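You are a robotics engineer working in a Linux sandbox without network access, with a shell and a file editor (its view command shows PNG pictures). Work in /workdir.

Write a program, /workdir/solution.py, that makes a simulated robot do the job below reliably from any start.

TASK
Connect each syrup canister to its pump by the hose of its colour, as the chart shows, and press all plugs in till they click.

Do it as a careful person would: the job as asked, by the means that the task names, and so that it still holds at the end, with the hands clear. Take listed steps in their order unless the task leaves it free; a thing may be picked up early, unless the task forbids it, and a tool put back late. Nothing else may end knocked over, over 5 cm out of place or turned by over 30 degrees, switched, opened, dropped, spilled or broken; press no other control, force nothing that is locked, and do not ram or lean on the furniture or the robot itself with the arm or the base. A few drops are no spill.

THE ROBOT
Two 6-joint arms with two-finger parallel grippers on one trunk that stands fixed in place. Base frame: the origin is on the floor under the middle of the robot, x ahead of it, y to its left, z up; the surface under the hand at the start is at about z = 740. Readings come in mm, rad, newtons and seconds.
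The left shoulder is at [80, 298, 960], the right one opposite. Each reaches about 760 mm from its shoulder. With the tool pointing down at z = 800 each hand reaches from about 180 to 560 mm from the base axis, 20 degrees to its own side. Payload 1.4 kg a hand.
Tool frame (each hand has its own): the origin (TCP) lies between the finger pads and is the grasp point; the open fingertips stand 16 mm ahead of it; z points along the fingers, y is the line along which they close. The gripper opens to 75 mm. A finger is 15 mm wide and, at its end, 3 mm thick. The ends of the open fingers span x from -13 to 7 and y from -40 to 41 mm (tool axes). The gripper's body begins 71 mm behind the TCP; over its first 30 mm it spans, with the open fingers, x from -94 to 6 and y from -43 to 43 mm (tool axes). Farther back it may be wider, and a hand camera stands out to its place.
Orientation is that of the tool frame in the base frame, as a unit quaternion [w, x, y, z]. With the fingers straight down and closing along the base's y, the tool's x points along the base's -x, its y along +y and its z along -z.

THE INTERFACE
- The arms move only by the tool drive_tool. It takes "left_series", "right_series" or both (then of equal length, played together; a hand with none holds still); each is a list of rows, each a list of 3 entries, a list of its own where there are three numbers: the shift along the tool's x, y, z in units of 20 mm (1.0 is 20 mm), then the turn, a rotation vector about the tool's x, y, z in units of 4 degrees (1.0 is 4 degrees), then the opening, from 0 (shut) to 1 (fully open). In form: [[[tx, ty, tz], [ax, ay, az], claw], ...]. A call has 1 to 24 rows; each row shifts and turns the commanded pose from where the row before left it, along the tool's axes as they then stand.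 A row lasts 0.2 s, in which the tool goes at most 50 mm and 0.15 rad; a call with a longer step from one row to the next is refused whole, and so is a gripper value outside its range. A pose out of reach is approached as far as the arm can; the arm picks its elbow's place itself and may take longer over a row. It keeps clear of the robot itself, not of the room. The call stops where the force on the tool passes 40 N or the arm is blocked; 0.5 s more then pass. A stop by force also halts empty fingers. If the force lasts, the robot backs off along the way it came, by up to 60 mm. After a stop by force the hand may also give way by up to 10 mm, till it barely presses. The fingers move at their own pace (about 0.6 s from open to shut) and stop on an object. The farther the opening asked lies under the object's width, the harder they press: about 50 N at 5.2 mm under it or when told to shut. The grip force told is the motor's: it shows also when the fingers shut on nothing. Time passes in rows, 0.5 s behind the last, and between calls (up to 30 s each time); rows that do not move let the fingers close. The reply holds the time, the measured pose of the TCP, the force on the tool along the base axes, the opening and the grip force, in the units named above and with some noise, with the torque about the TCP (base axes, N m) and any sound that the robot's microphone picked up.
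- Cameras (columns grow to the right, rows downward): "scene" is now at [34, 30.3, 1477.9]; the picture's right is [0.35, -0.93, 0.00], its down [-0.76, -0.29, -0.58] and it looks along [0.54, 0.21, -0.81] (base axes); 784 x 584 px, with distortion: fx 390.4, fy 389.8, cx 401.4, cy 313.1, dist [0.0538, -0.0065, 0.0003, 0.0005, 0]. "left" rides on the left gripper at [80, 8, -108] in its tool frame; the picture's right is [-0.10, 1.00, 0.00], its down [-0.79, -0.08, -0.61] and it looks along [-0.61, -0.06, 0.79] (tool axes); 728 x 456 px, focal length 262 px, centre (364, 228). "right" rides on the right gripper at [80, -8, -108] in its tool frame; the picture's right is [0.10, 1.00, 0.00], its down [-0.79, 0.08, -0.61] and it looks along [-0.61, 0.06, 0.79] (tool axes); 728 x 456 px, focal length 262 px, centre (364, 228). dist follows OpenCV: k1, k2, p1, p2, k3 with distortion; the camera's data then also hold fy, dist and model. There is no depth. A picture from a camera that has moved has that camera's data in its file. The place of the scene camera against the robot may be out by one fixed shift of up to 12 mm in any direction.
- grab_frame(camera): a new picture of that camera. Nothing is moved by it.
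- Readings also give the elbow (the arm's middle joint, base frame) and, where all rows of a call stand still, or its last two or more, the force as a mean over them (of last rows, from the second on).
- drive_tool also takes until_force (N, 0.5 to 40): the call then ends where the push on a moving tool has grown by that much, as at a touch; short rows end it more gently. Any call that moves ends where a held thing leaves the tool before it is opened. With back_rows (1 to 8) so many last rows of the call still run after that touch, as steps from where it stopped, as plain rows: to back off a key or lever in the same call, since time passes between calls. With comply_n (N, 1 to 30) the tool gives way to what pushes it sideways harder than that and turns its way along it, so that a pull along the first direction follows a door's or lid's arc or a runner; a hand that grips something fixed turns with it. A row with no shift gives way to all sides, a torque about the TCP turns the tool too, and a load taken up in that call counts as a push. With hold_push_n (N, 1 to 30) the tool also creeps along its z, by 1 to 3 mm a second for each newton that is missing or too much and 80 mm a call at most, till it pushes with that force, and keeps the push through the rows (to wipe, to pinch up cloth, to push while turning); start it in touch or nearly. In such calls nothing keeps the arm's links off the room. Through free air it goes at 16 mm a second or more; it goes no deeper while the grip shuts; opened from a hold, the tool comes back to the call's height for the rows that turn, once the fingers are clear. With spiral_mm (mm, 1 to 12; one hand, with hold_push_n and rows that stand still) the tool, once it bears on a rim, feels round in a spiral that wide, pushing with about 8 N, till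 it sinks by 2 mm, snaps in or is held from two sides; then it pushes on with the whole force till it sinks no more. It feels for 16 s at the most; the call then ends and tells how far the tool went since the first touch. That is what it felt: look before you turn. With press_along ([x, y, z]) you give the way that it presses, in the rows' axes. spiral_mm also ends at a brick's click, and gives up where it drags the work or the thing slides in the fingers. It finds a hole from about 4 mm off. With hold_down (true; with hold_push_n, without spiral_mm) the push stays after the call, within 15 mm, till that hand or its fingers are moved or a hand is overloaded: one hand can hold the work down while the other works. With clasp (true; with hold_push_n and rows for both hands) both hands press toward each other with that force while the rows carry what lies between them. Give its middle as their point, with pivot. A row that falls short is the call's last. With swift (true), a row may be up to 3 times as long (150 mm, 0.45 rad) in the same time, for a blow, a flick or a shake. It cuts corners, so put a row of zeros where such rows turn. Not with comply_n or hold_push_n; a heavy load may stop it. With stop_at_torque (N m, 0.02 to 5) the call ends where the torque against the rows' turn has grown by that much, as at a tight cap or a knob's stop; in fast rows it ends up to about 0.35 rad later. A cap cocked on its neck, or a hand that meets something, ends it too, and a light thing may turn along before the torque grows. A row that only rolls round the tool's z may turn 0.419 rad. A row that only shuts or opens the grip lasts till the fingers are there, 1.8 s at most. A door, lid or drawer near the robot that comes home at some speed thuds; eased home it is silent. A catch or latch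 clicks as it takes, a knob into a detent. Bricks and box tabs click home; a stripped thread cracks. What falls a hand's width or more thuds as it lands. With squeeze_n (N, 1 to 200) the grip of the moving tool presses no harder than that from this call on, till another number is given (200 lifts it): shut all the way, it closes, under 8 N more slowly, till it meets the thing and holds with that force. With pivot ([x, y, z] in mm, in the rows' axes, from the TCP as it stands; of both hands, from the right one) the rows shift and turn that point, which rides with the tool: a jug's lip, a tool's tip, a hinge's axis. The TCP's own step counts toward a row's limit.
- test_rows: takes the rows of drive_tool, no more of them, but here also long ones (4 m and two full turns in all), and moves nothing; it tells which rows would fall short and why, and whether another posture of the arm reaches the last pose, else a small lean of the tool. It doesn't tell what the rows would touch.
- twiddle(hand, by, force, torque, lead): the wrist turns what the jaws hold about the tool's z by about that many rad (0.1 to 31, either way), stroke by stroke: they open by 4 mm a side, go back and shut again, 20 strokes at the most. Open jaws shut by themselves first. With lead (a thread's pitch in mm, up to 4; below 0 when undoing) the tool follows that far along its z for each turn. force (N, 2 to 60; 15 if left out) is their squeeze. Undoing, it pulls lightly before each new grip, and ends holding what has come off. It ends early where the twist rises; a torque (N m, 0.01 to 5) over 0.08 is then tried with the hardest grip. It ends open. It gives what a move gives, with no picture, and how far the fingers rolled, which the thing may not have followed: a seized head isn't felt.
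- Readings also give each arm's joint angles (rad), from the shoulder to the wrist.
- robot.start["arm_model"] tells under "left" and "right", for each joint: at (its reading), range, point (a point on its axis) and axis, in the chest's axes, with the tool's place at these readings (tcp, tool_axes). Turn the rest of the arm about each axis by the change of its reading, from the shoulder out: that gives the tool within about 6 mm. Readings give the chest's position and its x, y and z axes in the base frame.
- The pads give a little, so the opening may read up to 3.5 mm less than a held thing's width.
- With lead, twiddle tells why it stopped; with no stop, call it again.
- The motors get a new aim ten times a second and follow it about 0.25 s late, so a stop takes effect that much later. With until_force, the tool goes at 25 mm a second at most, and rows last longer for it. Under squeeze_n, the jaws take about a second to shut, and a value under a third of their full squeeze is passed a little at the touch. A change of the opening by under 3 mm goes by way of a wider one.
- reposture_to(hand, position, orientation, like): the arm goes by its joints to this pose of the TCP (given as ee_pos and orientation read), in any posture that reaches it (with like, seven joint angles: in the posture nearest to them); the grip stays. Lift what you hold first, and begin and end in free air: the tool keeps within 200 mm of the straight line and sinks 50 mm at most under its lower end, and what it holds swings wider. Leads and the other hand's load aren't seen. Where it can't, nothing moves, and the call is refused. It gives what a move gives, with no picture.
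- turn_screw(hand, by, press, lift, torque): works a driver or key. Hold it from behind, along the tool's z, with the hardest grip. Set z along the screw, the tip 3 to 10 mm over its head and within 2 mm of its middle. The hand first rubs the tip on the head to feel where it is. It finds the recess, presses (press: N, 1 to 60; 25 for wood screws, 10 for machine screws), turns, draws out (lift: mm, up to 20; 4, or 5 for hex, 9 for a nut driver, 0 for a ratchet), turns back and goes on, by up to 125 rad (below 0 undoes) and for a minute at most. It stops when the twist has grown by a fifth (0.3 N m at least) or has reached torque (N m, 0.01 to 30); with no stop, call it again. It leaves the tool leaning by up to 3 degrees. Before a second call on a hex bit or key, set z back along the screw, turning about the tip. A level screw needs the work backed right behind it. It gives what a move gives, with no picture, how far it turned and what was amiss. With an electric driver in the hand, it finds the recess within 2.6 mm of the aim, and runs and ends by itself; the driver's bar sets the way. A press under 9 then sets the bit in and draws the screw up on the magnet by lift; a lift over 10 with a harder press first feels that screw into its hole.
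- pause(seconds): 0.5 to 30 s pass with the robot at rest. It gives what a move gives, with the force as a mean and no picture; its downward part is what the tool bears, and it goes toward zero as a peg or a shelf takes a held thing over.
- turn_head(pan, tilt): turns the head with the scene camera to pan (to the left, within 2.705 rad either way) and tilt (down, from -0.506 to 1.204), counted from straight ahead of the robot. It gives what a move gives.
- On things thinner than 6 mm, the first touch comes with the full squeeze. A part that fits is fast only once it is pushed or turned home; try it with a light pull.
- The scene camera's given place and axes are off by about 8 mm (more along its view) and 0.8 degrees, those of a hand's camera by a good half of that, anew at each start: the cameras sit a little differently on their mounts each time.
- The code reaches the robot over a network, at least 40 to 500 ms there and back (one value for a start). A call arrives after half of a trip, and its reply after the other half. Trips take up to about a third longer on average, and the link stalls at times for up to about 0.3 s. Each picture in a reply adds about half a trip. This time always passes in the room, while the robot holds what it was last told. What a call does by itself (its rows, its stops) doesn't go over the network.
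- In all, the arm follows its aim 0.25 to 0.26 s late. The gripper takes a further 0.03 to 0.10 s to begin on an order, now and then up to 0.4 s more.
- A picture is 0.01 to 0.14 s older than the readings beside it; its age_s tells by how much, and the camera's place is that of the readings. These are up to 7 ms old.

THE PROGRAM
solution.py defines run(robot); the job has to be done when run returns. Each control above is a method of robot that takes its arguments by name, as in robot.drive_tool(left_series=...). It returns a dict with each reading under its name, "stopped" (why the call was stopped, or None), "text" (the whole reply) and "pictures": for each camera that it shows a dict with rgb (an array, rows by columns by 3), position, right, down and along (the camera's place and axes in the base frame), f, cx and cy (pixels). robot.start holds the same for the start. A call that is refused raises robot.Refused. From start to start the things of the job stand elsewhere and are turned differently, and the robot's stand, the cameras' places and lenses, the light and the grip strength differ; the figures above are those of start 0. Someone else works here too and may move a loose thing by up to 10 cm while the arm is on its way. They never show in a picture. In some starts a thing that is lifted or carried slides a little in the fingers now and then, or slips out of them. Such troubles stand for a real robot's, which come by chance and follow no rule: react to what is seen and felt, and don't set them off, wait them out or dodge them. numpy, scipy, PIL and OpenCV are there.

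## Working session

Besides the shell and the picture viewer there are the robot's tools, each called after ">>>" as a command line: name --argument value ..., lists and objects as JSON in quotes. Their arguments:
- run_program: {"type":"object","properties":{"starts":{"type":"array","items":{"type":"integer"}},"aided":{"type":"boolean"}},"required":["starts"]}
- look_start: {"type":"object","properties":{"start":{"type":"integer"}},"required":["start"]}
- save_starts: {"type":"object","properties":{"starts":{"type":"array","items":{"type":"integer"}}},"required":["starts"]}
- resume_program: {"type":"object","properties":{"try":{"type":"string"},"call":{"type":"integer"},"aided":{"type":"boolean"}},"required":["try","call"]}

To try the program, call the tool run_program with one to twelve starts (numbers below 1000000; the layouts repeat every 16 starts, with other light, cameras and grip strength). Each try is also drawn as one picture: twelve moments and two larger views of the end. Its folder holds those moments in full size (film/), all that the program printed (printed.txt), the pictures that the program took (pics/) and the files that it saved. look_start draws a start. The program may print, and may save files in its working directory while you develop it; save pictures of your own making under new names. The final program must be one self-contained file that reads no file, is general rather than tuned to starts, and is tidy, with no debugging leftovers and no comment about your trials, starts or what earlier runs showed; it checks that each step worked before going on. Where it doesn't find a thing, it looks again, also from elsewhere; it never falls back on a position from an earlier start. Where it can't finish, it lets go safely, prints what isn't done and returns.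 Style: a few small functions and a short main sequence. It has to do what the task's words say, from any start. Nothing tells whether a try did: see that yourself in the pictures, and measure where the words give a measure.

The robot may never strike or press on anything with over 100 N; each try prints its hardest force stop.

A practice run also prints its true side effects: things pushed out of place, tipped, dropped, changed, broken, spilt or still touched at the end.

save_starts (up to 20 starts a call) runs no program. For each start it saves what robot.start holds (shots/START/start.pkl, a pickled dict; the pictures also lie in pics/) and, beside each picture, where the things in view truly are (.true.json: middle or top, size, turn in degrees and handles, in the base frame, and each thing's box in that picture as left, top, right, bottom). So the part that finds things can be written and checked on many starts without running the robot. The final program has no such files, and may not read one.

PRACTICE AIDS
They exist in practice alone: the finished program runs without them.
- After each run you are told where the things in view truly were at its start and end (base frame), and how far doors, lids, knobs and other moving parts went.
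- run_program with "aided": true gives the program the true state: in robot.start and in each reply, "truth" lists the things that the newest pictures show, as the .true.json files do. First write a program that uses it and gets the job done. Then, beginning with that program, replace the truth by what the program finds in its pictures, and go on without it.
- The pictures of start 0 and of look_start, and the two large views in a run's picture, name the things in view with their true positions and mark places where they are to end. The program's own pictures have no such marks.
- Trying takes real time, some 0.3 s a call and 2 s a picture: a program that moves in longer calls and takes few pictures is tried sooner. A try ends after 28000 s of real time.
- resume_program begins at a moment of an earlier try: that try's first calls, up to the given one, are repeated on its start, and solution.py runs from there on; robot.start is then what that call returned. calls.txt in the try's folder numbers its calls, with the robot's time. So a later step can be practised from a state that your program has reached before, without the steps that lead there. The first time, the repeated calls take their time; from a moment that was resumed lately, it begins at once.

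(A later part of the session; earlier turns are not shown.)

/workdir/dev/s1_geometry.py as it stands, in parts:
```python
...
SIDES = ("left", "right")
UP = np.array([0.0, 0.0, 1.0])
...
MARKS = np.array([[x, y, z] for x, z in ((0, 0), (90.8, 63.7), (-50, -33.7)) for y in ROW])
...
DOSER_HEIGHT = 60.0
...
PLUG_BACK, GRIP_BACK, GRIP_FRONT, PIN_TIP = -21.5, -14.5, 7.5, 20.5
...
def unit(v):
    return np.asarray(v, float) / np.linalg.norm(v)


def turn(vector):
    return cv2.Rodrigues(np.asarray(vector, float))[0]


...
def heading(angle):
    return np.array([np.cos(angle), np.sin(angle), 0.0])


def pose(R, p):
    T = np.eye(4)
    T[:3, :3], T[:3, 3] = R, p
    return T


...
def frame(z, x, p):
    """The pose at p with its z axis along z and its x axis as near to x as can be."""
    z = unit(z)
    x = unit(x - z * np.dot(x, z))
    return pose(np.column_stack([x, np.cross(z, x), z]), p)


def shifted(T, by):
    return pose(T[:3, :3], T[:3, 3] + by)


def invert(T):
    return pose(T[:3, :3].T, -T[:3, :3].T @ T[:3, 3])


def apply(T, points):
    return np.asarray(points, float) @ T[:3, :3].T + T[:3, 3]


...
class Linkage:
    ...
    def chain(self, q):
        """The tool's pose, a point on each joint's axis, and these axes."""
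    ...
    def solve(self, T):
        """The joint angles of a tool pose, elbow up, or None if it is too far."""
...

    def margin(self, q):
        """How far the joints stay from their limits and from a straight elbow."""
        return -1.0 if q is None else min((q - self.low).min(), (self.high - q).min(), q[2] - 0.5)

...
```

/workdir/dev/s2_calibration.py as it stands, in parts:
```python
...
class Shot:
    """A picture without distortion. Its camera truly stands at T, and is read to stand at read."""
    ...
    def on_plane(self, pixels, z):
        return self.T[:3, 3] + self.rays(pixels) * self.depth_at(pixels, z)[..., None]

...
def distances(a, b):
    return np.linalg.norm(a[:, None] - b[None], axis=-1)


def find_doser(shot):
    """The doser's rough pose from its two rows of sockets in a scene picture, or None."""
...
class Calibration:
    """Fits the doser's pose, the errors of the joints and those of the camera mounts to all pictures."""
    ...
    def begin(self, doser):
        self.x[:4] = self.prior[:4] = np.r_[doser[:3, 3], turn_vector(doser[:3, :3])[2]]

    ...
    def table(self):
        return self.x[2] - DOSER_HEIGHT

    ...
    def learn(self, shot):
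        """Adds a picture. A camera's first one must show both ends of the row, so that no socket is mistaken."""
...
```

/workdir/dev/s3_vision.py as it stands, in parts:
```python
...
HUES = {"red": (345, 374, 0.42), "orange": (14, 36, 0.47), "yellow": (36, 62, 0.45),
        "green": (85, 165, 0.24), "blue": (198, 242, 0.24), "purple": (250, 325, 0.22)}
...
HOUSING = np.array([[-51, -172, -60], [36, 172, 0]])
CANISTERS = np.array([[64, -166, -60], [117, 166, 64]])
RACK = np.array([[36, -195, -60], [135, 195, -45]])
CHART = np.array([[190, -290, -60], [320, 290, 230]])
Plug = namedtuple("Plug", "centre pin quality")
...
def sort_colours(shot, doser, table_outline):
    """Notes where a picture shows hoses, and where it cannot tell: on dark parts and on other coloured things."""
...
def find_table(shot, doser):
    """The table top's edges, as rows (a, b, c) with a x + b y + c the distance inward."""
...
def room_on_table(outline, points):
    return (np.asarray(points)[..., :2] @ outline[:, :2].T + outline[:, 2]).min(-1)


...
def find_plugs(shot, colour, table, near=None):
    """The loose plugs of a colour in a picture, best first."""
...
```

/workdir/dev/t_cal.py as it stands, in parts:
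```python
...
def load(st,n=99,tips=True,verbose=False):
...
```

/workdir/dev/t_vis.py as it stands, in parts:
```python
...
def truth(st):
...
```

```bash
cd /workdir/dev; python3 - <<'E'
s=open('s1_geometry.py').read()
s=s.replace('''    def margin(self, q):''','''    def reach(self, q, point, wrist):
        """From q on, the angles that bring the TCP to a point with this sum of the three pitch joints and these
        last two angles, as far as the wrist can pitch; None if there are none."""
        q = np.r_[q[:4], wrist[1:]]
        for _ in range(8):
            pitch = wrist[0] - q[1] - q[2]
            q[3] = np.clip(pitch, self.low[3] + 0.05, self.high[3] - 0.05)
            T, P, A = self.chain(q)
            if np.linalg.norm(point - T[:3, 3]) < 1:
                return q
            J = np.cross(A, T[:3, 3] - P).T
            step = np.linalg.lstsq(J[:, :3] - np.outer(J[:, 3], [0, 1, 1]) * (q[3] == pitch), point - T[:3, 3], rcond=None)[0]
            q[:3] += step / max(1, abs(step).max() / 0.3)
        return None

    def margin(self, q):''')
open('s1_geometry.py','w').write(s)
E
cat > s4_planning.py <<'E'
from s3_vision import *

# ---------------------------------------------------------------- planning

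# The robot's own plate and the feet of its arms, as boxes in the base frame.
ROBOT = np.array([[[-250, -432, 890], [152, 432, 918]],
                  [[0, 248, 918], [122, 352, 1005]], [[0, -352, 918], [122, -248, 1005]]])
FINGER = np.array([[4, 2, 14, 2], [-7, 2, 14, 2], [0, 6, -14, 6], [-33, 6, -17, 6],
                   [-3, 10, -42, 9], [-59, 10, -48, 9], [-6, 12, -66, 12], [-85, 12, -79, 12]], float)
HAND = np.array([[-8, 30, -85, 14], [-8, -30, -85, 14], [-80, 30, -85, 14], [-80, -30, -85, 14],
                 [-44, 0, -115, 42], [-44, 0, -166, 40], [40, 0, -104, 15], [80, 0, -108, 22]], float)
FINGER_CORNERS = np.array([[6, 0, 16], [-9, 0, 16]])
HELD_OPENING, HOVER = 12.0, 45.0

# Angles between the fingers and the pin, each with what speaks against it.
INSERTING_ANGLES = [(np.radians(a), c) for a, c in ((55, 0), (60, 0.5), (50, 0.5), (65, 2), (44, 1.5))]
MOVING_ANGLES = [(np.radians(a), c) for a, c in ((90, 0), (75, 0), (105, 0), (60, 0.3), (120, 0.5),
                                                  (-90, 0), (-75, 0), (-105, 0), (-60, 0.5), (-120, 0.5))]
TWISTS = sorted(((skew / 18) ** 2 + (roll / 50) ** 2, np.radians(skew), np.radians(roll))
                for skew in (0, 10, -10, 20, -20, 30, -30) for roll in (0, 25, -25, 50, -50, 80, -80))

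Hold = namedtuple("Hold", "cost place q opening")
Plan = namedtuple("Plan", "cost side plug angle grasp goal seats")
NO_HOLD = Hold(np.inf, None, None, None)


def cheapest(options, default=None):
    return min((o for o in options if o and o[0] < np.inf), key=lambda o: o[0], default=default)


def plug_in_hand(angle):
    """A held plug's frame in the tool's: z runs along the pin, and x across it toward the fingertips."""
    pin = np.array([np.sin(angle), 0, np.cos(angle)])
    deep = np.sign(angle) * np.array([-pin[2], 0, pin[0]])
    return frame(pin, deep, pin * ((FINGER_CORNERS @ pin).max() - 2.5) + deep * ((FINGER_CORNERS @ deep).max() - 5.7))


def box_gaps(points, boxes):
    beyond = np.maximum(boxes[:, 0] - points[:, None], points[:, None] - boxes[:, 1])
    return np.linalg.norm(np.maximum(beyond, 0), axis=2).min(1)


class Room:
    """What stands and lies round the arms."""

    def __init__(self, calibration):
        self.calibration, self.linkage = calibration, calibration.linkage
        self.outline, self.hoses, self.seated = None, {}, {}

    def socket(self, number):
        return apply(self.calibration.doser, MARKS[number])

    def sockets_of(self, colour):
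        return [number for number, own in self.seated.items() if own == colour]

    def arches(self):
        """Points along the hoses that are connected at both ends."""
        points = [[0, 0, -1e4]]
        for ends in (self.sockets_of(colour) for colour in HUES):
            for t in np.linspace(0, np.pi, 12) if len(ends) == 2 else []:
                a, b = map(self.socket, ends)
                points.append((a + b) / 2 + (a - b) / 2 * np.cos(t) + UP * (30 + 100 * np.sin(t)))
        return np.array(points)

    def balls(self, side, q, opening):
        """Balls that fill the fingers, the hand and the forearm; the first four are the fingertips."""
        T, P, _ = self.linkage[side].chain(q)
        finger = FINGER + [0, opening / 2, 0, 0]
        hand = np.vstack([np.stack([finger, finger * [1, -1, 1, 1]], 1).reshape(-1, 4), HAND])
        return np.vstack([apply(T, hand[:, :3]), P[3], (P[3] + P[2]) / 2]), np.r_[hand[:, 3], 42, 38], P

    def strain(self, side, q, opening, wish=15.0, arches=None):
        """0 for a posture with room to spare, more for a tight one, and infinite for one that cannot be."""
        margin = self.linkage[side].margin(q)
        if margin < 0.04:
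            return np.inf
        centres, radii, P = self.balls(side, q, opening)
        plugs = [MARKS[number] + [[-7, -7, 0], [7, 7, 32]] for number in self.seated]
        gaps = np.minimum(box_gaps(centres, ROBOT), box_gaps(apply(invert(self.calibration.doser), centres),
                                                             np.array([HOUSING, CANISTERS, RACK, CHART] + plugs)))
        gaps[:-2] = np.minimum(gaps[:-2], distances(centres[:-2], np.linspace(P[1], P[2], 6)).min(1) - 42)
        gaps, heights = gaps - radii, centres[:, 2] - radii - self.calibration.table
        if gaps.min() < 2 or heights.min() < -2:
            return np.inf
        cost = 2 * max(0, 1 - margin / 0.3) ** 2 + (np.maximum(0, 1 - np.minimum(gaps, heights)[4:] / wish) ** 2).sum()
        if arches is not None:
            cost += 0.3 * np.clip(1 - (distances(centres, arches).min(1) - radii) / 30, 0, 2).sum()
        return cost

    def clutter(self, plug, colour):
        """How much other hoses and the table's edge speak against gripping a plug where it lies."""
        others = np.vstack([np.full((1, 3), 1e4)] + [p for c, p in self.hoses.items() if c != colour])
        along, _, aside = apply(invert(frame(np.cross(plug.pin, UP), plug.pin, plug.centre)), others).T
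        nearest = np.hypot(np.maximum(abs(along + 12) - 24, 0), aside).min()
        return 3 * np.clip(2 - nearest / 15, 0, 1) + max(0, 2 - room_on_table(self.outline, plug.centre) / 25) ** 2

    def sweep(self, side, a, b, corners):
        """Postures from a to b: the TCP runs through the corners, and the wrist turns between the first and the last."""
        linkage = self.linkage[side]
        points = np.array([linkage.tool(a)[:3, 3], *corners, linkage.tool(b)[:3, 3]])
        run = np.cumsum(np.r_[0, np.linalg.norm(np.diff(points, axis=0), axis=1) + 1])
        first, last = (np.r_[q[1:4].sum(), q[4:]] for q in (a, b))
        keys = np.c_[points, first + np.outer(np.clip((run - run[1]) / (run[-2] - run[1]), 0, 1), last - first)]
        path = [a]
        for u, v in zip(keys, keys[1:]):
            for key in np.linspace(u, v, int(max(np.linalg.norm((v - u)[:3]) / 35, abs(v - u)[3:].max() / 0.25)) + 2)[1:]:
                path.append(linkage.reach(path[-1], key[:3], key[3:]))
                if path[-1] is None:
                    return None
        return path[:-1] + [b]

    def rated(self, side, path, opening, cost=0.0):
        """A path with its cost."""
        if path is None:
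            return None
        arches = self.arches()
        for q in path[1:-1]:
            cost += 0.15 + self.strain(side, q, opening, 45, arches) / 3
            if cost == np.inf:
                return None
        return cost, path

    def route(self, side, a, b, opening):
        """A free way for the empty hand."""
        linkage = self.linkage[side]
        ends = [linkage.tool(q)[:3, 3] - linkage.base for q in (a, b)]
        polar = np.linspace(*([np.arctan2(p[1], p[0]), np.hypot(p[0], p[1]), p[2]] for p in ends), 5)
        paths = [list(np.linspace(a, b, int(abs(a - b).max() / 0.12) + 2))]
        for height in self.calibration.table - linkage.base[2] + np.array([130, 220, 310]):
            paths.append(self.sweep(side, a, b, [linkage.base + heading(t) * r + UP * max(z, height) for t, r, z in polar]))
        best = cheapest(self.rated(side, path, opening) for path in paths)
        return best and best[1]


def hold(room, side, angle, place, opening, cost=0.0, arches=None):
    """How the hand would hold a plug at a place; it must also be able to hover over it."""
    tool, linkage = place @ invert(plug_in_hand(angle)), room.linkage[side]
    q = linkage.solve(tool)
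    cost += room.strain(side, q, opening, arches=arches)
    if cost < np.inf:
        cost += room.strain(side, linkage.solve(shifted(tool, HOVER * UP)), opening + 20) / 2
    return Hold(cost, place, q, opening)


def lying(plug, skew=0.0, roll=0.0):
    """The frame in which to grip a plug from above."""
    return frame(turn(skew * UP) @ plug.pin, -UP, plug.centre) @ pose(turn(roll * UP), np.zeros(3))


def plan_grasp(room, side, plug, angle):
    best = NO_HOLD
    for cost, skew, roll in TWISTS:
        if cost < best.cost and abs(np.sin(roll)) * 15 * np.hypot(*plug.pin[:2]) < plug.centre[2] - room.calibration.table - 3:
            best = cheapest([best, hold(room, side, angle, lying(plug, skew, roll), 24 + 20 * abs(skew), cost)], best)
    return best


def plan_seat(room, side, socket, angle):
    """The best way to hold a plug in a socket."""
    arches, ahead = room.arches(), room.calibration.doser[:3, 0]
    return cheapest((hold(room, side, angle, frame(-UP, turn(bearing * UP) @ ahead, room.socket(socket) + GRIP_FRONT * UP),
                          26, bearing ** 2 / 2, arches) for bearing in np.radians(np.arange(-105, 106, 15))), NO_HOLD)


class Planner:
    """Plans how a plug of a colour gets into a socket: straight away, or by way of a better place on the table."""

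    def __init__(self, room, colour, socket):
        self.room, self.colour, self.socket = room, colour, socket
        self.anchor = next(map(room.socket, room.sockets_of(colour)), None)
        self.seats = {(side, angle): plan_seat(room, side, socket, angle) for side in SIDES for angle, _ in INSERTING_ANGLES}
        self.stages = None

    def direct(self, plug, sides=SIDES):
        plans = []
        for side, (angle, cost) in itertools.product(sides, INSERTING_ANGLES):
            seat = self.seats[side, angle]
            if cost + seat.cost < min((p.cost for p in plans), default=np.inf):
                grasp = plan_grasp(self.room, side, plug, angle)
                plans.append(Plan(cost + seat.cost + grasp.cost, side, plug, angle, grasp, seat, True))
        return cheapest(plans)

    def ease(self, plug):
        """The cost of taking a plug from a place to the socket, with 12 mm to spare toward the doser."""
        angle = INSERTING_ANGLES[0][0]
        place = shifted(lying(plug), 12 * self.room.calibration.doser[:3, 0])
        costs = [hold(self.room, side, angle, place, 26, self.seats[side, angle].cost).cost for side in SIDES]
        return min(costs) + self.room.clutter(plug, self.colour) if min(costs) < np.inf else np.inf

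    def find_stages(self):
        """Places before the doser from which a plug is easily taken, best first."""
        doser, stages = self.room.calibration.doser, []
        middle = 0 if self.anchor is None else apply(invert(doser), self.anchor)[1]
        for x, y, yaw in itertools.product((-110, -135, -160), np.arange(-300, 301, 30), np.arange(90, 271, 22.5)):
            plug = Plug(apply(doser, [x, middle + y, 6.5 - DOSER_HEIGHT]), doser[:3, :3] @ heading(np.radians(yaw)), 1)
            cost = 0.0
            if self.anchor is not None:
                out = (plug.centre - self.anchor) * [1, 1, 0]
                cost = ((np.linalg.norm(out) - 185) / 25) ** 2 + 8 * (1 - unit(out) @ plug.pin)
            if cost < 4:
                stages.append((cost + self.ease(plug), plug))
        return sorted((s for s in stages if s[0] < np.inf), key=lambda s: s[0])

    def staged(self, plug, sides=SIDES):
        self.stages = self.find_stages() if self.stages is None else self.stages
        plans = []
        for side, (angle, cost) in itertools.product(sides, MOVING_ANGLES + INSERTING_ANGLES[2::2]):
            grasp = plan_grasp(self.room, side, plug, angle)
            for ease, stage in self.stages:
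                known = 5 + cost + grasp.cost + ease
                if known >= min((p.cost for p in plans), default=np.inf):
                    break
                if np.linalg.norm(stage.centre - plug.centre) > 25 or stage.pin @ plug.pin < 0.9:
                    goal = hold(self.room, side, angle, lying(stage), 26)
                    plans.append(Plan(known + goal.cost, side, plug, angle, grasp, goal, False))
        return cheapest(plans)

    def best(self, plug, sides=SIDES):
        plan = self.direct(plug, sides)
        return plan if plan and plan.cost < 7 else cheapest([plan, self.staged(plug, sides)])
E
cat > t_plan.py <<'E'
from t_vis import *
from s4_planning import *
JOB=[('green',4,8),('red',1,9),('orange',0,7),('blue',5,10),('yellow',2,6),('purple',3,11)]
def world(st):
    start=pickle.load(open(f'../shots/{st}/start.pkl','rb')); c=Calibration(start); sc=Shot('scene',start['pictures']['scene'])
    c.begin(find_doser(sc)); c.learn(sc); room=Room(c); room.outline=find_table(sc,c.doser); sort_colours(sc,c.doser,room.outline)
    for col in HUES:
        v,u=np.nonzero(sc.colours[col]>.5); room.hoses[col]=sc.on_plane(np.c_[u,v],c.table+3)
    return c,sc,room
def show(p,room):
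    if p is None: return 'NONE'
    g=apply(invert(room.calibration.doser),p.goal.place[:3,3]); d=p.goal.place[:3,0 if p.seats else 2]
    return '%s %s a%d cost %.1f (g %.1f, s %.1f) goal (%d,%d) dir %d'%('direct' if p.seats else 'STAGE',p.side,np.degrees(p.angle).round(),p.cost,p.grasp.cost,p.goal.cost,g[0],g[1],np.degrees(np.arctan2(d[1],d[0])).round())
if __name__=='__main__':
  for st in range(16):
    c,sc,room=world(st); TR=truth(st); print(st,c.x[:3])
    for col,pump,lid in JOB:
        t=time.time(); pl=Planner(room,col,pump)
        ps=sorted(find_plugs(sc,col,c.table),key=lambda p:p.centre[0])
        ps=[p for p in ps if p.pin[0]<0][:1] or [Plug(np.r_[t_[1][:2],c.table+6.5],t_[2],1) for t_ in TR if t_[0]==col and t_[2][0]<0]
        if not ps: print('  ',col,'unseen')
        else: print('  ',col,ps[0].centre[:2].round(),show(pl.best(ps[0]),room),'%.1fs'%(time.time()-t),end=' | ')
        room.seated[pump]=col; room.hoses.pop(col); pl=Planner(room,col,lid); t=time.time(); S=pl.find_stages()
        print(['%s %.1f %d'%(s[0],pl.seats[s,np.radians(55)].cost,np.degrees(np.arctan2(*pl.seats[s,np.radians(55)].place[1::-1,0]))) for s in SIDES if pl.seats[s,np.radians(55)].cost<99],len(S),S and ('%.1f'%S[0][0],(apply(invert(c.doser),S[0][1].centre)-MARKS[pump])[:2].round(),np.degrees(np.arctan2(*S[0][1].pin[1::-1])).round()),'%.1fs'%(time.time()-t))
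        room.seated[lid]=col
E
python3 t_plan.py
```

```text
0 [393.72 229.71 801.14]
   green [259.  19.] direct right a60 cost 1.4 (g 0.9, s 0.0) goal (0,-84) dir 0 0.3s | ['l 0.0 0'] 18 ('2.2', array([-160.,  120.]), np.float64(112.0)) 0.1s
   red [245. 610.] direct left a55 cost 0.7 (g 0.6, s 0.1) goal (0,83) dir -15 0.3s | ['l 1.2 59', 'r 1.2 59'] 25 ('3.4', array([-160.,  120.]), np.float64(112.0)) 0.1s
   orange [373. -58.] direct left a60 cost 3.7 (g 3.1, s 0.0) goal (0,140) dir -15 0.7s | ['l 0.3 -45'] 39 ('1.8', array([-160.,   90.]), np.float64(180.0)) 0.1s
   blue [263. 367.] STAGE left a90 cost 5.7 (g 0.3, s 0.0) goal (-160,270) dir 180 1.1s | ['l 0.3 44', 'r 0.3 44'] 36 ('2.0', array([-160.,  -90.]), np.float64(180.0)) 0.2s
   yellow [253. 561.] direct left a55 cost 0.4 (g 0.3, s 0.0) goal (0,27) dir 15 0.9s | ['l 0.4 -45'] 20 ('2.6', array([-160.,  120.]), np.float64(112.0)) 0.1s
   purple [283. -71.] direct right a60 cost 0.6 (g 0.1, s 0.0) goal (0,-28) dir 0 0.4s | ['l 0.4 44', 'r 0.4 44'] 16 ('2.6', array([-160.,  120.]), np.float64(112.0)) 0.1s
1 [395.25 222.16 800.83]
   green [245.  31.] direct right a55 cost 1.1 (g 1.1, s 0.0) goal (0,-84) dir 0 0.3s | ['l 0.0 0'] 17 ('2.2', array([-160.,  120.]), np.float64(112.0)) 0.1s
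   red [268. 584.] direct left a60 cost 0.8 (g 0.2, s 0.1) goal (0,84) dir -30 0.2s | ['l 1.2 59', 'r 1.2 59'] 25 ('3.4', array([-160., -120.]), np.float64(-113.0)) 0.1s
   orange [ 218. -123.] direct left a60 cost 1.1 (g 0.5, s 0.1) goal (0,140) dir -15 0.3s | ['l 0.3 -45'] 39 ('2.0', array([-110.,  180.]), np.float64(135.0)) 0.2s
   blue [228. 422.] direct left a55 cost 0.7 (g 0.7, s 0.0) goal (0,-140) dir 0 0.3s | ['l 0.3 44', 'r 0.3 44'] 37 ('1.9', array([-160.,  -90.]), np.float64(180.0)) 0.1s
   yellow [338. 408.] NONE 1.2s | ['l 0.4 -45'] 20 ('2.6', array([-160., -120.]), np.float64(-113.0)) 0.2s
   purple [ 306. -112.] direct right a60 cost 0.6 (g 0.1, s 0.0) goal (0,-28) dir 0 0.4s | ['l 0.4 44', 'r 0.4 44'] 16 ('2.6', array([-160.,  120.]), np.float64(112.0)) 0.1s
2 [405.26 119.65 799.21]
   green [ 328. -111.] direct right a55 cost 0.4 (g 0.4, s 0.0) goal (0,-84) dir 0 0.4s | ['l 0.0 0', 'r 0.0 15'] 25 ('2.2', array([-160.,  120.]), np.float64(113.0)) 0.1s
   red [238. 441.] direct left a55 cost 0.3 (g 0.3, s 0.0) goal (0,84) dir 0 0.4s | ['l 1.3 -29', 'r 1.2 60'] 22 ('3.5', array([-160.,  120.]), np.float64(113.0)) 0.2s
   orange [ 262. -331.] direct right a55 cost 0.6 (g 0.4, s 0.3) goal (0,140) dir 30 0.3s | ['l 0.3 -44', 'r 1.5 30'] 40 ('1.8', array([-160.,   90.]), np.float64(-180.0)) 0.2s
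   blue [314. 390.] direct left a55 cost 0.5 (g 0.5, s 0.0) goal (0,-140) dir 0 0.3s | ['l 0.3 30', 'r 0.3 45'] 40 ('1.8', array([-160.,  -90.]), np.float64(-180.0)) 0.2s
   yellow [319. 323.] direct left a55 cost 3.9 (g 3.9, s 0.0) goal (0,28) dir 15 0.3s | ['l 0.4 -44'] 14 ('2.6', array([-160.,  120.]), np.float64(113.0)) 0.2s
   purple [ 386. -151.] direct right a65 cost 2.7 (g 0.7, s 0.0) goal (0,-28) dir 0 0.3s | ['l 0.7 30', 'r 0.4 45'] 17 ('2.9', array([-160.,  120.]), np.float64(113.0)) 0.2s
3 [394.03 278.28 800.87]
   green [225. 125.] direct right a55 cost 0.7 (g 0.7, s 0.0) goal (0,-84) dir 0 0.4s | ['l 0.0 0'] 21 ('2.2', array([-160.,  120.]), np.float64(112.0)) 0.2s
   red [291. 696.] direct left a55 cost 1.0 (g 1.0, s 0.0) goal (0,84) dir -15 0.3s | ['l 1.2 59'] 24 ('3.4', array([-160., -120.]), np.float64(-113.0)) 0.2s
   orange [238. -96.] direct left a55 cost 1.7 (g 1.7, s 0.0) goal (0,140) dir 0 0.4s | ['l 0.3 -45'] 33 ('1.8', array([-160.,   90.]), np.float64(180.0)) 0.2s
   blue [239. 419.] direct left a55 cost 3.2 (g 3.2, s 0.0) goal (0,-140) dir 0 0.6s | ['l 0.3 44', 'r 0.3 44'] 32 ('1.8', array([-160.,  -90.]), np.float64(180.0)) 0.2s
   yellow [282. 578.] direct left a60 cost 0.9 (g 0.2, s 0.2) goal (0,28) dir 30 0.3s | ['l 0.4 -45'] 20 ('2.6', array([-160., -120.]), np.float64(-113.0)) 0.2s
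   purple [290. -62.] direct right a55 cost 0.7 (g 0.4, s 0.2) goal (0,-28) dir 15 0.4s | ['l 0.4 44', 'r 0.4 44'] 20 ('2.6', array([-160.,  120.]), np.float64(112.0)) 0.1s
4 [397.38 229.89 801.5 ]
   green [256. 136.] STAGE right a-75 cost 5.4 (g 0.0, s 0.0) goal (-135,-59) dir 91 1.2s | ['l 0.0 0'] 17 ('2.2', array([-160.,  120.]), np.float64(113.0)) 0.1s
   red [239. 573.] direct left a55 cost 0.5 (g 0.4, s 0.1) goal (0,83) dir -14 0.2s | ['l 1.2 60', 'r 1.2 60'] 25 ('3.4', array([-160., -120.]), np.float64(-112.0)) 0.1s
   orange [ 300. -204.] STAGE right a105 cost 5.5 (g 0.0, s 0.0) goal (-135,-90) dir -89 1.1s | ['l 0.3 -44'] 39 ('2.5', array([-160., -120.]), np.float64(-112.0)) 0.2s
   blue [214. 430.] direct left a55 cost 0.6 (g 0.6, s 0.0) goal (0,-140) dir 1 0.4s | ['l 0.3 45', 'r 0.3 45'] 35 ('2.1', array([-160.,  -90.]), np.float64(-179.0)) 0.1s
   yellow [347. 411.] NONE 1.6s | ['l 0.4 -44'] 20 ('2.6', array([-160.,  120.]), np.float64(113.0)) 0.2s
   purple [250. -70.] direct right a55 cost 0.4 (g 0.3, s 0.0) goal (0,-27) dir 1 0.3s | ['l 0.4 45', 'r 0.4 45'] 16 ('2.6', array([-160.,  120.]), np.float64(113.0)) 0.2s
5 [344.09  64.51 801.43]
   green [ 293. -215.] direct right a55 cost 0.4 (g 0.4, s 0.0) goal (0,-84) dir 0 0.5s | ['l 0.0 0', 'r 0.0 0'] 25 ('3.0', array([-110.,  150.]), np.float64(90.0)) 0.2s
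   red [243. 460.] direct left a55 cost 0.4 (g 0.3, s 0.0) goal (0,83) dir 0 0.2s | ['l 1.3 -30', 'r 1.2 59'] 19 ('5.1', array([-135.,  120.]), np.float64(90.0)) 0.1s
   orange [ 247. -321.] direct right a55 cost 0.3 (g 0.3, s 0.0) goal (0,140) dir 0 0.2s | ['l 0.3 -45', 'r 0.8 0'] 35 ('4.9', array([-110.,  150.]), np.float64(157.0)) 0.1s
   blue [190. 322.] direct left a55 cost 0.3 (g 0.3, s 0.0) goal (0,-140) dir 0 0.3s | ['l 0.3 29', 'r 0.3 44'] 39 ('1.9', array([-110., -150.]), np.float64(-158.0)) 0.2s
   yellow [179. 382.] direct left a55 cost 0.5 (g 0.4, s 0.0) goal (0,28) dir 15 0.6s | ['l 0.4 -45', 'r 1.4 14'] 17 ('3.4', array([-110.,  150.]), np.float64(90.0)) 0.2s
   purple [ 240. -153.] direct right a55 cost 0.3 (g 0.3, s 0.0) goal (0,-28) dir -15 0.3s | ['l 1.1 14', 'r 0.4 44'] 19 ('3.4', array([-110., -150.]), np.float64(-90.0)) 0.2s
6 [401.86 -79.51 801.97]
   green [ 280. -273.] direct right a60 cost 3.8 (g 3.3, s 0.0) goal (0,-84) dir 0 0.3s | ['l 0.0 0', 'r 0.0 0'] 19 ('2.2', array([-160.,  120.]), np.float64(112.0)) 0.1s
   red [241. 311.] direct left a55 cost 0.3 (g 0.3, s 0.0) goal (0,84) dir 0 0.3s | ['l 1.3 -30', 'r 1.2 59'] 25 ('3.6', array([-160., -120.]), np.float64(-113.0)) 0.1s
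   orange [ 292. -467.] direct right a55 cost 0.4 (g 0.4, s 0.0) goal (0,140) dir 0 0.3s | ['l 0.3 -45', 'r 0.3 -30'] 40 ('2.1', array([-110.,  180.]), np.float64(112.0)) 0.2s
   blue [232.  83.] direct left a55 cost 1.2 (g 1.1, s 0.0) goal (0,-140) dir -15 0.3s | ['l 1.0 -15', 'r 0.3 44'] 38 ('1.8', array([-160.,  -90.]), np.float64(180.0)) 0.1s
   yellow [353. 147.] direct left a60 cost 1.0 (g 0.5, s 0.0) goal (0,27) dir 0 0.8s | ['l 0.4 -45', 'r 1.1 -15'] 20 ('3.3', array([-160., -120.]), np.float64(-113.0)) 0.2s
   purple [ 375. -326.] direct right a60 cost 0.9 (g 0.4, s 0.0) goal (0,-28) dir 0 0.3s | ['l 2.3 -30', 'r 0.4 44'] 15 ('2.6', array([-160., -120.]), np.float64(-113.0)) 0.1s
7 [468.41 225.92 800.65]
   green [422.  16.] direct right a55 cost 3.3 (g 3.3, s 0.0) goal (0,-83) dir -1 0.2s | ['l 0.0 0'] 14 ('2.2', array([-160.,  120.]), np.float64(112.0)) 0.1s
   red [421. 651.] STAGE left a105 cost 5.4 (g 0.0, s 0.0) goal (-135,30) dir -91 0.9s | ['l 1.2 59'] 23 ('3.4', array([-160., -120.]), np.float64(-113.0)) 0.1s
   orange [ 397. -204.] STAGE right a90 cost 5.4 (g 0.0, s 0.0) goal (-160,-300) dir -136 0.8s | ['l 0.3 -45'] 32 ('2.5', array([-160., -120.]), np.float64(-113.0)) 0.2s
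   blue [308. 451.] direct left a60 cost 0.9 (g 0.4, s 0.0) goal (0,-140) dir -1 0.3s | ['l 0.3 44', 'r 0.3 44'] 24 ('2.0', array([-110., -180.]), np.float64(-136.0)) 0.1s
   yellow [325. 552.] direct left a60 cost 1.0 (g 0.5, s 0.0) goal (0,28) dir -1 0.2s | ['l 0.4 -45'] 20 ('2.6', array([-160., -120.]), np.float64(-113.0)) 0.2s
   purple [335.  41.] direct right a60 cost 1.1 (g 0.4, s 0.1) goal (0,-27) dir 14 0.3s | ['l 0.5 44', 'r 0.4 44'] 19 ('2.7', array([-160., -120.]), np.float64(-113.0)) 0.1s
8 [405.6   11.27 799.48]
   green [ 400. -188.] direct right a60 cost 2.0 (g 1.5, s 0.0) goal (0,-84) dir 1 0.5s | ['l 0.0 0', 'r 0.0 0'] 23 ('2.2', array([-160., -120.]), np.float64(-112.0)) 0.3s
   red [301. 434.] direct left a55 cost 0.4 (g 0.4, s 0.0) goal (0,84) dir 1 0.3s | ['l 1.3 -29', 'r 1.2 60'] 22 ('3.8', array([-160.,  -90.]), np.float64(-112.0)) 0.1s
   orange [ 251. -424.] direct right a55 cost 0.4 (g 0.4, s 0.0) goal (0,140) dir 1 0.3s | ['l 0.3 -44', 'r 0.7 -14'] 34 ('2.5', array([-160., -120.]), np.float64(-112.0)) 0.1s
   blue [224. 191.] direct left a55 cost 0.8 (g 0.8, s 0.0) goal (0,-140) dir 1 0.3s | ['l 0.6 15', 'r 0.3 45'] 34 ('1.8', array([-160.,  -90.]), np.float64(-179.0)) 0.1s
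   yellow [278. 326.] direct left a55 cost 0.4 (g 0.4, s 0.0) goal (0,28) dir 16 0.3s | ['l 0.4 -44', 'r 1.4 15'] 20 ('2.6', array([-160.,  120.]), np.float64(113.0)) 0.2s
   purple [ 290. -102.] STAGE left a105 cost 5.5 (g 0.0, s 0.0) goal (-160,270) dir -89 1.2s | ['l 1.3 0', 'r 0.4 45'] 20 ('2.6', array([-160., -120.]), np.float64(-112.0)) 0.2s
9 [341.3  180.29 799.86]
   green [237.   2.] direct right a55 cost 2.6 (g 2.6, s 0.0) goal (0,-83) dir 0 0.3s | ['l 0.0 0', 'r 0.0 15'] 20 ('2.9', array([-110.,  150.]), np.float64(90.0)) 0.2s
   red [224. 568.] direct left a55 cost 0.6 (g 0.4, s 0.2) goal (0,83) dir 30 0.3s | ['l 1.3 -29', 'r 1.2 60'] 22 ('4.2', array([-110.,  150.]), np.float64(90.0)) 0.1s
   orange [ 274. -272.] direct right a60 cost 1.0 (g 0.1, s 0.4) goal (0,139) dir 30 0.4s | ['l 0.3 -44', 'r 2.4 45'] 38 ('3.2', array([-110., -150.]), np.float64(-90.0)) 0.2s
   blue [199. 296.] NONE 1.3s | ['l 0.3 45', 'r 0.3 45'] 38 ('2.1', array([-110., -150.]), np.float64(-157.0)) 0.2s
   yellow [176. 465.] direct left a55 cost 0.5 (g 0.4, s 0.1) goal (0,28) dir 15 0.6s | ['l 0.4 -44'] 14 ('3.4', array([-110.,  150.]), np.float64(90.0)) 0.2s
   purple [ 206. -148.] direct right a55 cost 0.4 (g 0.3, s 0.0) goal (0,-28) dir -15 0.4s | ['l 0.7 30', 'r 0.4 45'] 13 ('3.7', array([-110.,  150.]), np.float64(90.0)) 0.3s
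10 [450.18 277.95 797.95]
   green [267.  34.] direct left a55 cost 0.5 (g 0.5, s 0.0) goal (0,-84) dir 0 0.4s | ['l 0.0 0'] 20 ('2.2', array([-160.,  120.]), np.float64(113.0)) 0.1s
   red [307. 633.] direct left a60 cost 3.6 (g 3.1, s 0.0) goal (0,84) dir 0 0.3s | ['l 1.2 60'] 23 ('3.4', array([-160.,  120.]), np.float64(113.0)) 0.2s
   orange [ 406. -177.] STAGE right a105 cost 5.4 (g 0.0, s 0.0) goal (-160,-120) dir -90 1.0s | ['l 0.3 -44'] 30 ('2.3', array([-160.,   90.]), np.float64(-180.0)) 0.2s
   blue [277. 544.] direct left a55 cost 0.6 (g 0.6, s 0.0) goal (0,-140) dir 0 0.3s | ['l 0.3 45', 'r 0.6 45'] 25 ('2.5', array([-160.,  120.]), np.float64(113.0)) 0.2s
   yellow [380. 452.] NONE 1.2s | ['l 0.4 -44'] 20 ('2.6', array([-160.,  120.]), np.float64(113.0)) 0.2s
   purple [298. -41.] direct left a60 cost 0.9 (g 0.4, s 0.0) goal (0,-28) dir 0 0.5s | ['l 0.4 45', 'r 0.4 45'] 20 ('2.6', array([-160.,  120.]), np.float64(113.0)) 0.1s
11 [440.   226.51 800.29]
   green [423.  42.] NONE 1.4s | ['l 0.0 0'] 15 ('2.2', array([-160.,  120.]), np.float64(113.0)) 0.2s
   red [268. 634.] direct left a55 cost 0.6 (g 0.6, s 0.0) goal (0,84) dir 0 0.4s | ['l 1.2 60', 'r 1.6 45'] 24 ('3.4', array([-160., -120.]), np.float64(-112.0)) 0.1s
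   orange [ 393. -193.] STAGE right a105 cost 5.4 (g 0.0, s 0.0) goal (-160,-90) dir -90 1.0s | ['l 0.3 -44'] 37 ('1.9', array([-160.,   90.]), np.float64(-180.0)) 0.2s
   blue [302. 323.] STAGE left a105 cost 5.4 (g 0.0, s 0.0) goal (-110,-269) dir 113 1.0s | ['l 0.3 45', 'r 0.3 45'] 27 ('2.0', array([-110., -180.]), np.float64(-135.0)) 0.1s
   yellow [262. 547.] direct left a55 cost 0.4 (g 0.4, s 0.0) goal (0,28) dir 15 0.3s | ['l 0.4 -44'] 20 ('2.6', array([-160., -120.]), np.float64(-112.0)) 0.1s
   purple [289.  16.] direct right a60 cost 0.9 (g 0.4, s 0.0) goal (0,-28) dir 0 0.4s | ['l 0.4 45', 'r 0.4 45'] 18 ('2.6', array([-160., -120.]), np.float64(-112.0)) 0.1s
12 [398.18 227.32 800.39]
   green [307.  94.] STAGE right a-90 cost 5.4 (g 0.0, s 0.0) goal (-135,-210) dir 158 1.4s | ['l 0.0 0'] 17 ('2.2', array([-160., -120.]), np.float64(-112.0)) 0.1s
   red [315. 645.] direct left a55 cost 2.0 (g 1.9, s 0.1) goal (0,83) dir -15 0.2s | ['l 1.2 60', 'r 1.2 60'] 25 ('3.4', array([-160., -120.]), np.float64(-112.0)) 0.1s
   orange [348.  35.] NONE 1.0s | ['l 0.3 -44'] 39 ('2.5', array([-160., -120.]), np.float64(-112.0)) 0.2s
   blue [214. 397.] direct left a55 cost 1.6 (g 1.6, s 0.0) goal (0,-140) dir 0 0.4s | ['l 0.3 45', 'r 0.3 45'] 35 ('2.5', array([-160.,  120.]), np.float64(113.0)) 0.2s
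   yellow [292. 547.] direct left a55 cost 0.5 (g 0.5, s 0.0) goal (0,28) dir 15 0.7s | ['l 0.4 -44'] 20 ('2.6', array([-160., -120.]), np.float64(-112.0)) 0.1s
   purple [236. -34.] direct left a55 cost 0.3 (g 0.3, s 0.0) goal (0,-28) dir 0 0.4s | ['l 0.4 45', 'r 0.4 45'] 16 ('2.6', array([-160., -120.]), np.float64(-112.0)) 0.1s
13 [404.09  12.02 800.  ]
   green [ 299. -183.] direct right a55 cost 3.6 (g 3.6, s 0.0) goal (0,-83) dir 1 0.3s | ['l 0.0 0', 'r 0.0 0'] 23 ('2.2', array([-160., -120.]), np.float64(-112.0)) 0.2s
   red [239. 308.] direct left a55 cost 0.3 (g 0.3, s 0.0) goal (0,84) dir 1 0.4s | ['l 1.3 -29', 'r 1.2 60'] 21 ('3.5', array([-160.,  120.]), np.float64(113.0)) 0.2s
   orange [ 271. -338.] direct right a55 cost 0.3 (g 0.3, s 0.0) goal (0,140) dir 1 0.3s | ['l 0.3 -44', 'r 0.7 -14'] 34 ('2.0', array([-135.,  150.]), np.float64(158.0)) 0.1s
   blue [277. 237.] direct left a55 cost 0.4 (g 0.4, s 0.0) goal (0,-140) dir 1 0.3s | ['l 0.6 15', 'r 0.3 45'] 34 ('1.8', array([-160.,  -90.]), np.float64(-179.0)) 0.2s
   yellow [369. 255.] direct left a60 cost 1.1 (g 0.6, s 0.0) goal (0,28) dir 1 1.0s | ['l 0.4 -44', 'r 1.4 15'] 20 ('2.6', array([-160.,  120.]), np.float64(113.0)) 0.3s
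   purple [ 370. -267.] direct right a60 cost 1.1 (g 0.6, s 0.0) goal (0,-28) dir 1 0.4s | ['l 1.3 0', 'r 0.4 45'] 20 ('2.6', array([-160., -120.]), np.float64(-112.0)) 0.2s
14 [402.47  73.77 801.18]
   green [ 281. -122.] direct right a60 cost 1.6 (g 1.1, s 0.0) goal (0,-84) dir 1 0.4s | ['l 0.0 0', 'r 0.0 0'] 25 ('2.2', array([-160., -120.]), np.float64(-112.0)) 0.2s
   red [348. 313.] direct left a60 cost 0.6 (g 0.1, s 0.0) goal (0,84) dir 1 0.3s | ['l 1.3 -29', 'r 1.2 60'] 19 ('3.5', array([-160.,  120.]), np.float64(113.0)) 0.2s
   orange [ 253. -315.] direct right a55 cost 0.4 (g 0.3, s 0.0) goal (0,140) dir 16 0.4s | ['l 0.3 -44', 'r 1.0 15'] 37 ('1.8', array([-160.,   90.]), np.float64(-179.0)) 0.2s
   blue [225. 339.] direct left a55 cost 0.4 (g 0.4, s 0.0) goal (0,-140) dir 1 0.3s | ['l 0.3 30', 'r 0.3 45'] 39 ('1.8', array([-160.,  -90.]), np.float64(-179.0)) 0.1s
   yellow [245. 400.] direct left a55 cost 0.4 (g 0.3, s 0.0) goal (0,28) dir 16 0.4s | ['l 0.4 -44', 'r 2.1 30'] 16 ('2.6', array([-160.,  120.]), np.float64(113.0)) 0.2s
   purple [ 343. -155.] direct right a60 cost 0.6 (g 0.1, s 0.0) goal (0,-28) dir 1 0.3s | ['l 1.1 15', 'r 0.4 45'] 20 ('3.3', array([-160.,  120.]), np.float64(113.0)) 0.2s
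15 [449.38 275.52 800.06]
   green [422.  80.] NONE 0.9s | ['l 0.0 0'] 20 ('2.2', array([-160., -120.]), np.float64(-113.0)) 0.1s
   red [313. 648.] direct left a60 cost 3.5 (g 3.0, s 0.0) goal (0,84) dir -1 0.6s | ['l 1.2 59'] 23 ('3.4', array([-160., -120.]), np.float64(-113.0)) 0.2s
   orange [ 331. -101.] STAGE left a105 cost 5.4 (g 0.0, s 0.0) goal (-135,90) dir -91 1.2s | ['l 0.3 -45'] 28 ('2.5', array([-160., -120.]), np.float64(-113.0)) 0.2s
   blue [270. 423.] direct left a55 cost 2.4 (g 2.4, s 0.0) goal (0,-140) dir -1 0.7s | ['l 0.3 44', 'r 0.4 44'] 26 ('2.5', array([-160., -120.]), np.float64(-113.0)) 0.1s
   yellow [299. 587.] direct left a60 cost 0.9 (g 0.4, s 0.0) goal (0,28) dir -1 0.4s | ['l 0.4 -45'] 20 ('2.6', array([-160., -120.]), np.float64(-113.0)) 0.2s
   purple [310. -43.] direct left a60 cost 1.1 (g 0.6, s 0.0) goal (0,-28) dir -1 0.4s | ['l 0.4 44', 'r 0.4 44'] 20 ('2.6', array([-160., -120.]), np.float64(-113.0)) 0.2s
```

```bash
cd /workdir/dev; python3 - <<'E'
s=open('s4_planning.py').read()
s=s.replace('''for roll in (0, 25, -25, 50, -50, 80, -80))''','''for roll in (0, 13, -13, 25, -25, 50, -50, 80, -80))''')
s=s.replace('''Hold = namedtuple("Hold", "cost place q opening")
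Plan = namedtuple("Plan", "cost side plug angle grasp goal seats")
NO_HOLD = Hold(np.inf, None, None, None)''','''Hold = namedtuple("Hold", "cost place held q opening")
Plan = namedtuple("Plan", "cost side plug angle grasp goal seats")
NO_HOLD = Hold(np.inf, None, None, None, None)''')
s=s.replace("HELD_OPENING, HOVER = 12.0, 45.0","HELD_OPENING, FULL_DEPTH, HOVER = 12.0, 5.7, 45.0")
s=s.replace('''def plug_in_hand(angle):
    """A held plug's frame in the tool's: z runs along the pin, and x across it toward the fingertips."""''','''def plug_in_hand(angle, depth=FULL_DEPTH):
    """A held plug's frame in the tool's: z runs along the pin, and x across it to the fingertips, depth beyond."""''')
s=s.replace("deep).max() - 5.7))","deep).max() - depth))")
s=s.replace("heights.min() < -2:","heights.min() < -3.5:")
a=s.index("def hold(room"); b=s.index("def plan_seat")
s=s[:a]+'''def hold(room, side, held, place, opening, cost=0.0, arches=None):
    """How the hand would hold a plug at a place; it must also be able to hover over it."""
    tool, linkage = place @ invert(held), room.linkage[side]
    q = linkage.solve(tool)
    cost += room.strain(side, q, opening, arches=arches)
    if cost < np.inf:
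        cost += room.strain(side, linkage.solve(shifted(tool, HOVER * UP)), opening + 12) / 2
    return Hold(cost, place, held, q, opening)


def lying(plug, skew=0.0, roll=0.0):
    """The frame in which to grip a plug from above."""
    return frame(turn(skew * UP) @ plug.pin, -UP, plug.centre) @ pose(turn(roll * UP), np.zeros(3))


def plan_grasp(room, side, plug, angle):
    """The best way to take a plug. A hand that leans aside reaches less deep, for one finger meets the table first."""
    best, height = NO_HOLD, max(plug.centre[2] - room.calibration.table, 6.5)
    for cost, skew, roll in TWISTS:
        if cost >= best.cost:
            break
        place = lying(plug, skew, roll)
        depth = min(FULL_DEPTH, (height - 9 * abs(place[2, 1])) / max(-place[2, 0], 0.1))
        if depth > 2.8:
            cost += 0.7 * (FULL_DEPTH - depth)
            best = cheapest([best, hold(room, side, plug_in_hand(angle, depth), place, 22 + 22 * abs(skew), cost)], best)
    return best


'''+s[b:]
s=s.replace('''    arches, ahead = room.arches(), room.calibration.doser[:3, 0]
    return cheapest((hold(room, side, angle, frame(''','''    arches, ahead, held = room.arches(), room.calibration.doser[:3, 0], plug_in_hand(angle)
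    return cheapest((hold(room, side, held, frame(''')
s=s.replace("hold(self.room, side, angle, place, 26","hold(self.room, side, plug_in_hand(angle), place, 26")
s=s.replace("hold(self.room, side, angle, lying(stage), 26)","hold(self.room, side, grasp.held, lying(stage), 26)")
open('s4_planning.py','w').write(s)
s=open('t_plan.py').read()
s=s.replace('''        else: print('  ',col,ps[0].centre[:2].round(),show(pl.best(ps[0]),room),'%.1fs'%(time.time()-t),end=' | ')
''','''        else:
            b=pl.best(ps[0])
            if b is None or not b.seats or b.cost>3:
                print('  ',col,ps[0].centre[:2].round(),show(b,room),'%.1fs'%(time.time()-t),[(p.centre[:2].round(),show(pl.best(p),room)) for p in find_plugs(sc,col,c.table) if p.pin[0]>0 and b is None])
''')
s=s.replace("        print(['%s %.1f","        if 0: print(['%s %.1f")
open('t_plan.py','w').write(s)
E
python3 t_plan.py
```

```text
0 [393.72 229.71 801.14]
   orange [373. -58.] direct left a65 cost 3.1 (g 1.0, s 0.1) goal (0,140) dir -30 0.9s []
   blue [263. 367.] direct left a55 cost 4.7 (g 4.7, s 0.0) goal (0,-140) dir 0 0.5s []
1 [395.25 222.16 800.83]
   yellow [338. 408.] NONE 1.4s [(array([562., 482.]), 'direct left a55 cost 2.1 (g 2.1, s 0.0) goal (0,28) dir 15')]
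2 [405.26 119.65 799.21]
3 [394.03 278.28 800.87]
   blue [239. 419.] direct left a55 cost 3.0 (g 3.0, s 0.0) goal (0,-140) dir 0 0.8s []
4 [397.38 229.89 801.5 ]
   green [256. 136.] direct left a55 cost 5.0 (g 5.0, s 0.0) goal (0,-84) dir 1 0.6s []
   yellow [347. 411.] NONE 2.0s [(array([414., 469.]), 'STAGE left a-90 cost 5.5 (g 0.0, s 0.0) goal (-135,240) dir 91'), (array([483., 526.]), 'direct left a55 cost 3.9 (g 3.8, s 0.0) goal (0,28) dir 16')]
5 [344.09  64.51 801.43]
6 [401.86 -79.51 801.97]
   green [ 280. -273.] direct right a60 cost 3.7 (g 3.2, s 0.0) goal (0,-84) dir 0 0.4s []
7 [468.41 225.92 800.65]
   red [421. 651.] direct left a65 cost 4.1 (g 2.1, s 0.0) goal (0,84) dir -1 0.3s []
   orange [ 397. -204.] direct left a65 cost 5.8 (g 3.8, s 0.0) goal (0,140) dir -1 0.3s []
8 [405.6   11.27 799.48]
   purple [ 290. -102.] STAGE left a105 cost 5.5 (g 0.0, s 0.0) goal (-160,270) dir -89 1.6s []
9 [341.3  180.29 799.86]
   blue [199. 296.] direct left a55 cost 5.6 (g 5.6, s 0.0) goal (0,-139) dir 0 0.4s []
10 [450.18 277.95 797.95]
   orange [ 406. -177.] direct left a60 cost 4.3 (g 3.8, s 0.0) goal (0,140) dir 0 0.3s []
   yellow [380. 452.] STAGE left a105 cost 7.8 (g 2.4, s 0.0) goal (-160,60) dir 90 1.2s []
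11 [440.   226.51 800.29]
   green [423.  42.] direct right a60 cost 5.9 (g 5.4, s 0.0) goal (0,-84) dir 0 0.4s []
   orange [ 393. -193.] direct left a60 cost 5.8 (g 5.3, s 0.0) goal (0,140) dir 0 0.3s []
   blue [302. 323.] STAGE left a105 cost 5.4 (g 0.0, s 0.0) goal (-110,-269) dir 113 1.5s []
12 [398.18 227.32 800.39]
   green [307.  94.] STAGE right a-90 cost 5.4 (g 0.0, s 0.0) goal (-135,-210) dir 158 1.7s []
   orange [348.  35.] STAGE right a75 cost 7.9 (g 2.2, s 0.0) goal (-160,-210) dir -112 1.4s []
13 [404.09  12.02 800.  ]
14 [402.47  73.77 801.18]
15 [449.38 275.52 800.06]
   green [422.  80.] direct right a65 cost 5.6 (g 3.6, s 0.0) goal (0,-84) dir -1 0.4s []
   orange [ 331. -101.] direct left a55 cost 4.0 (g 4.0, s 0.0) goal (0,140) dir -1 0.3s []
```

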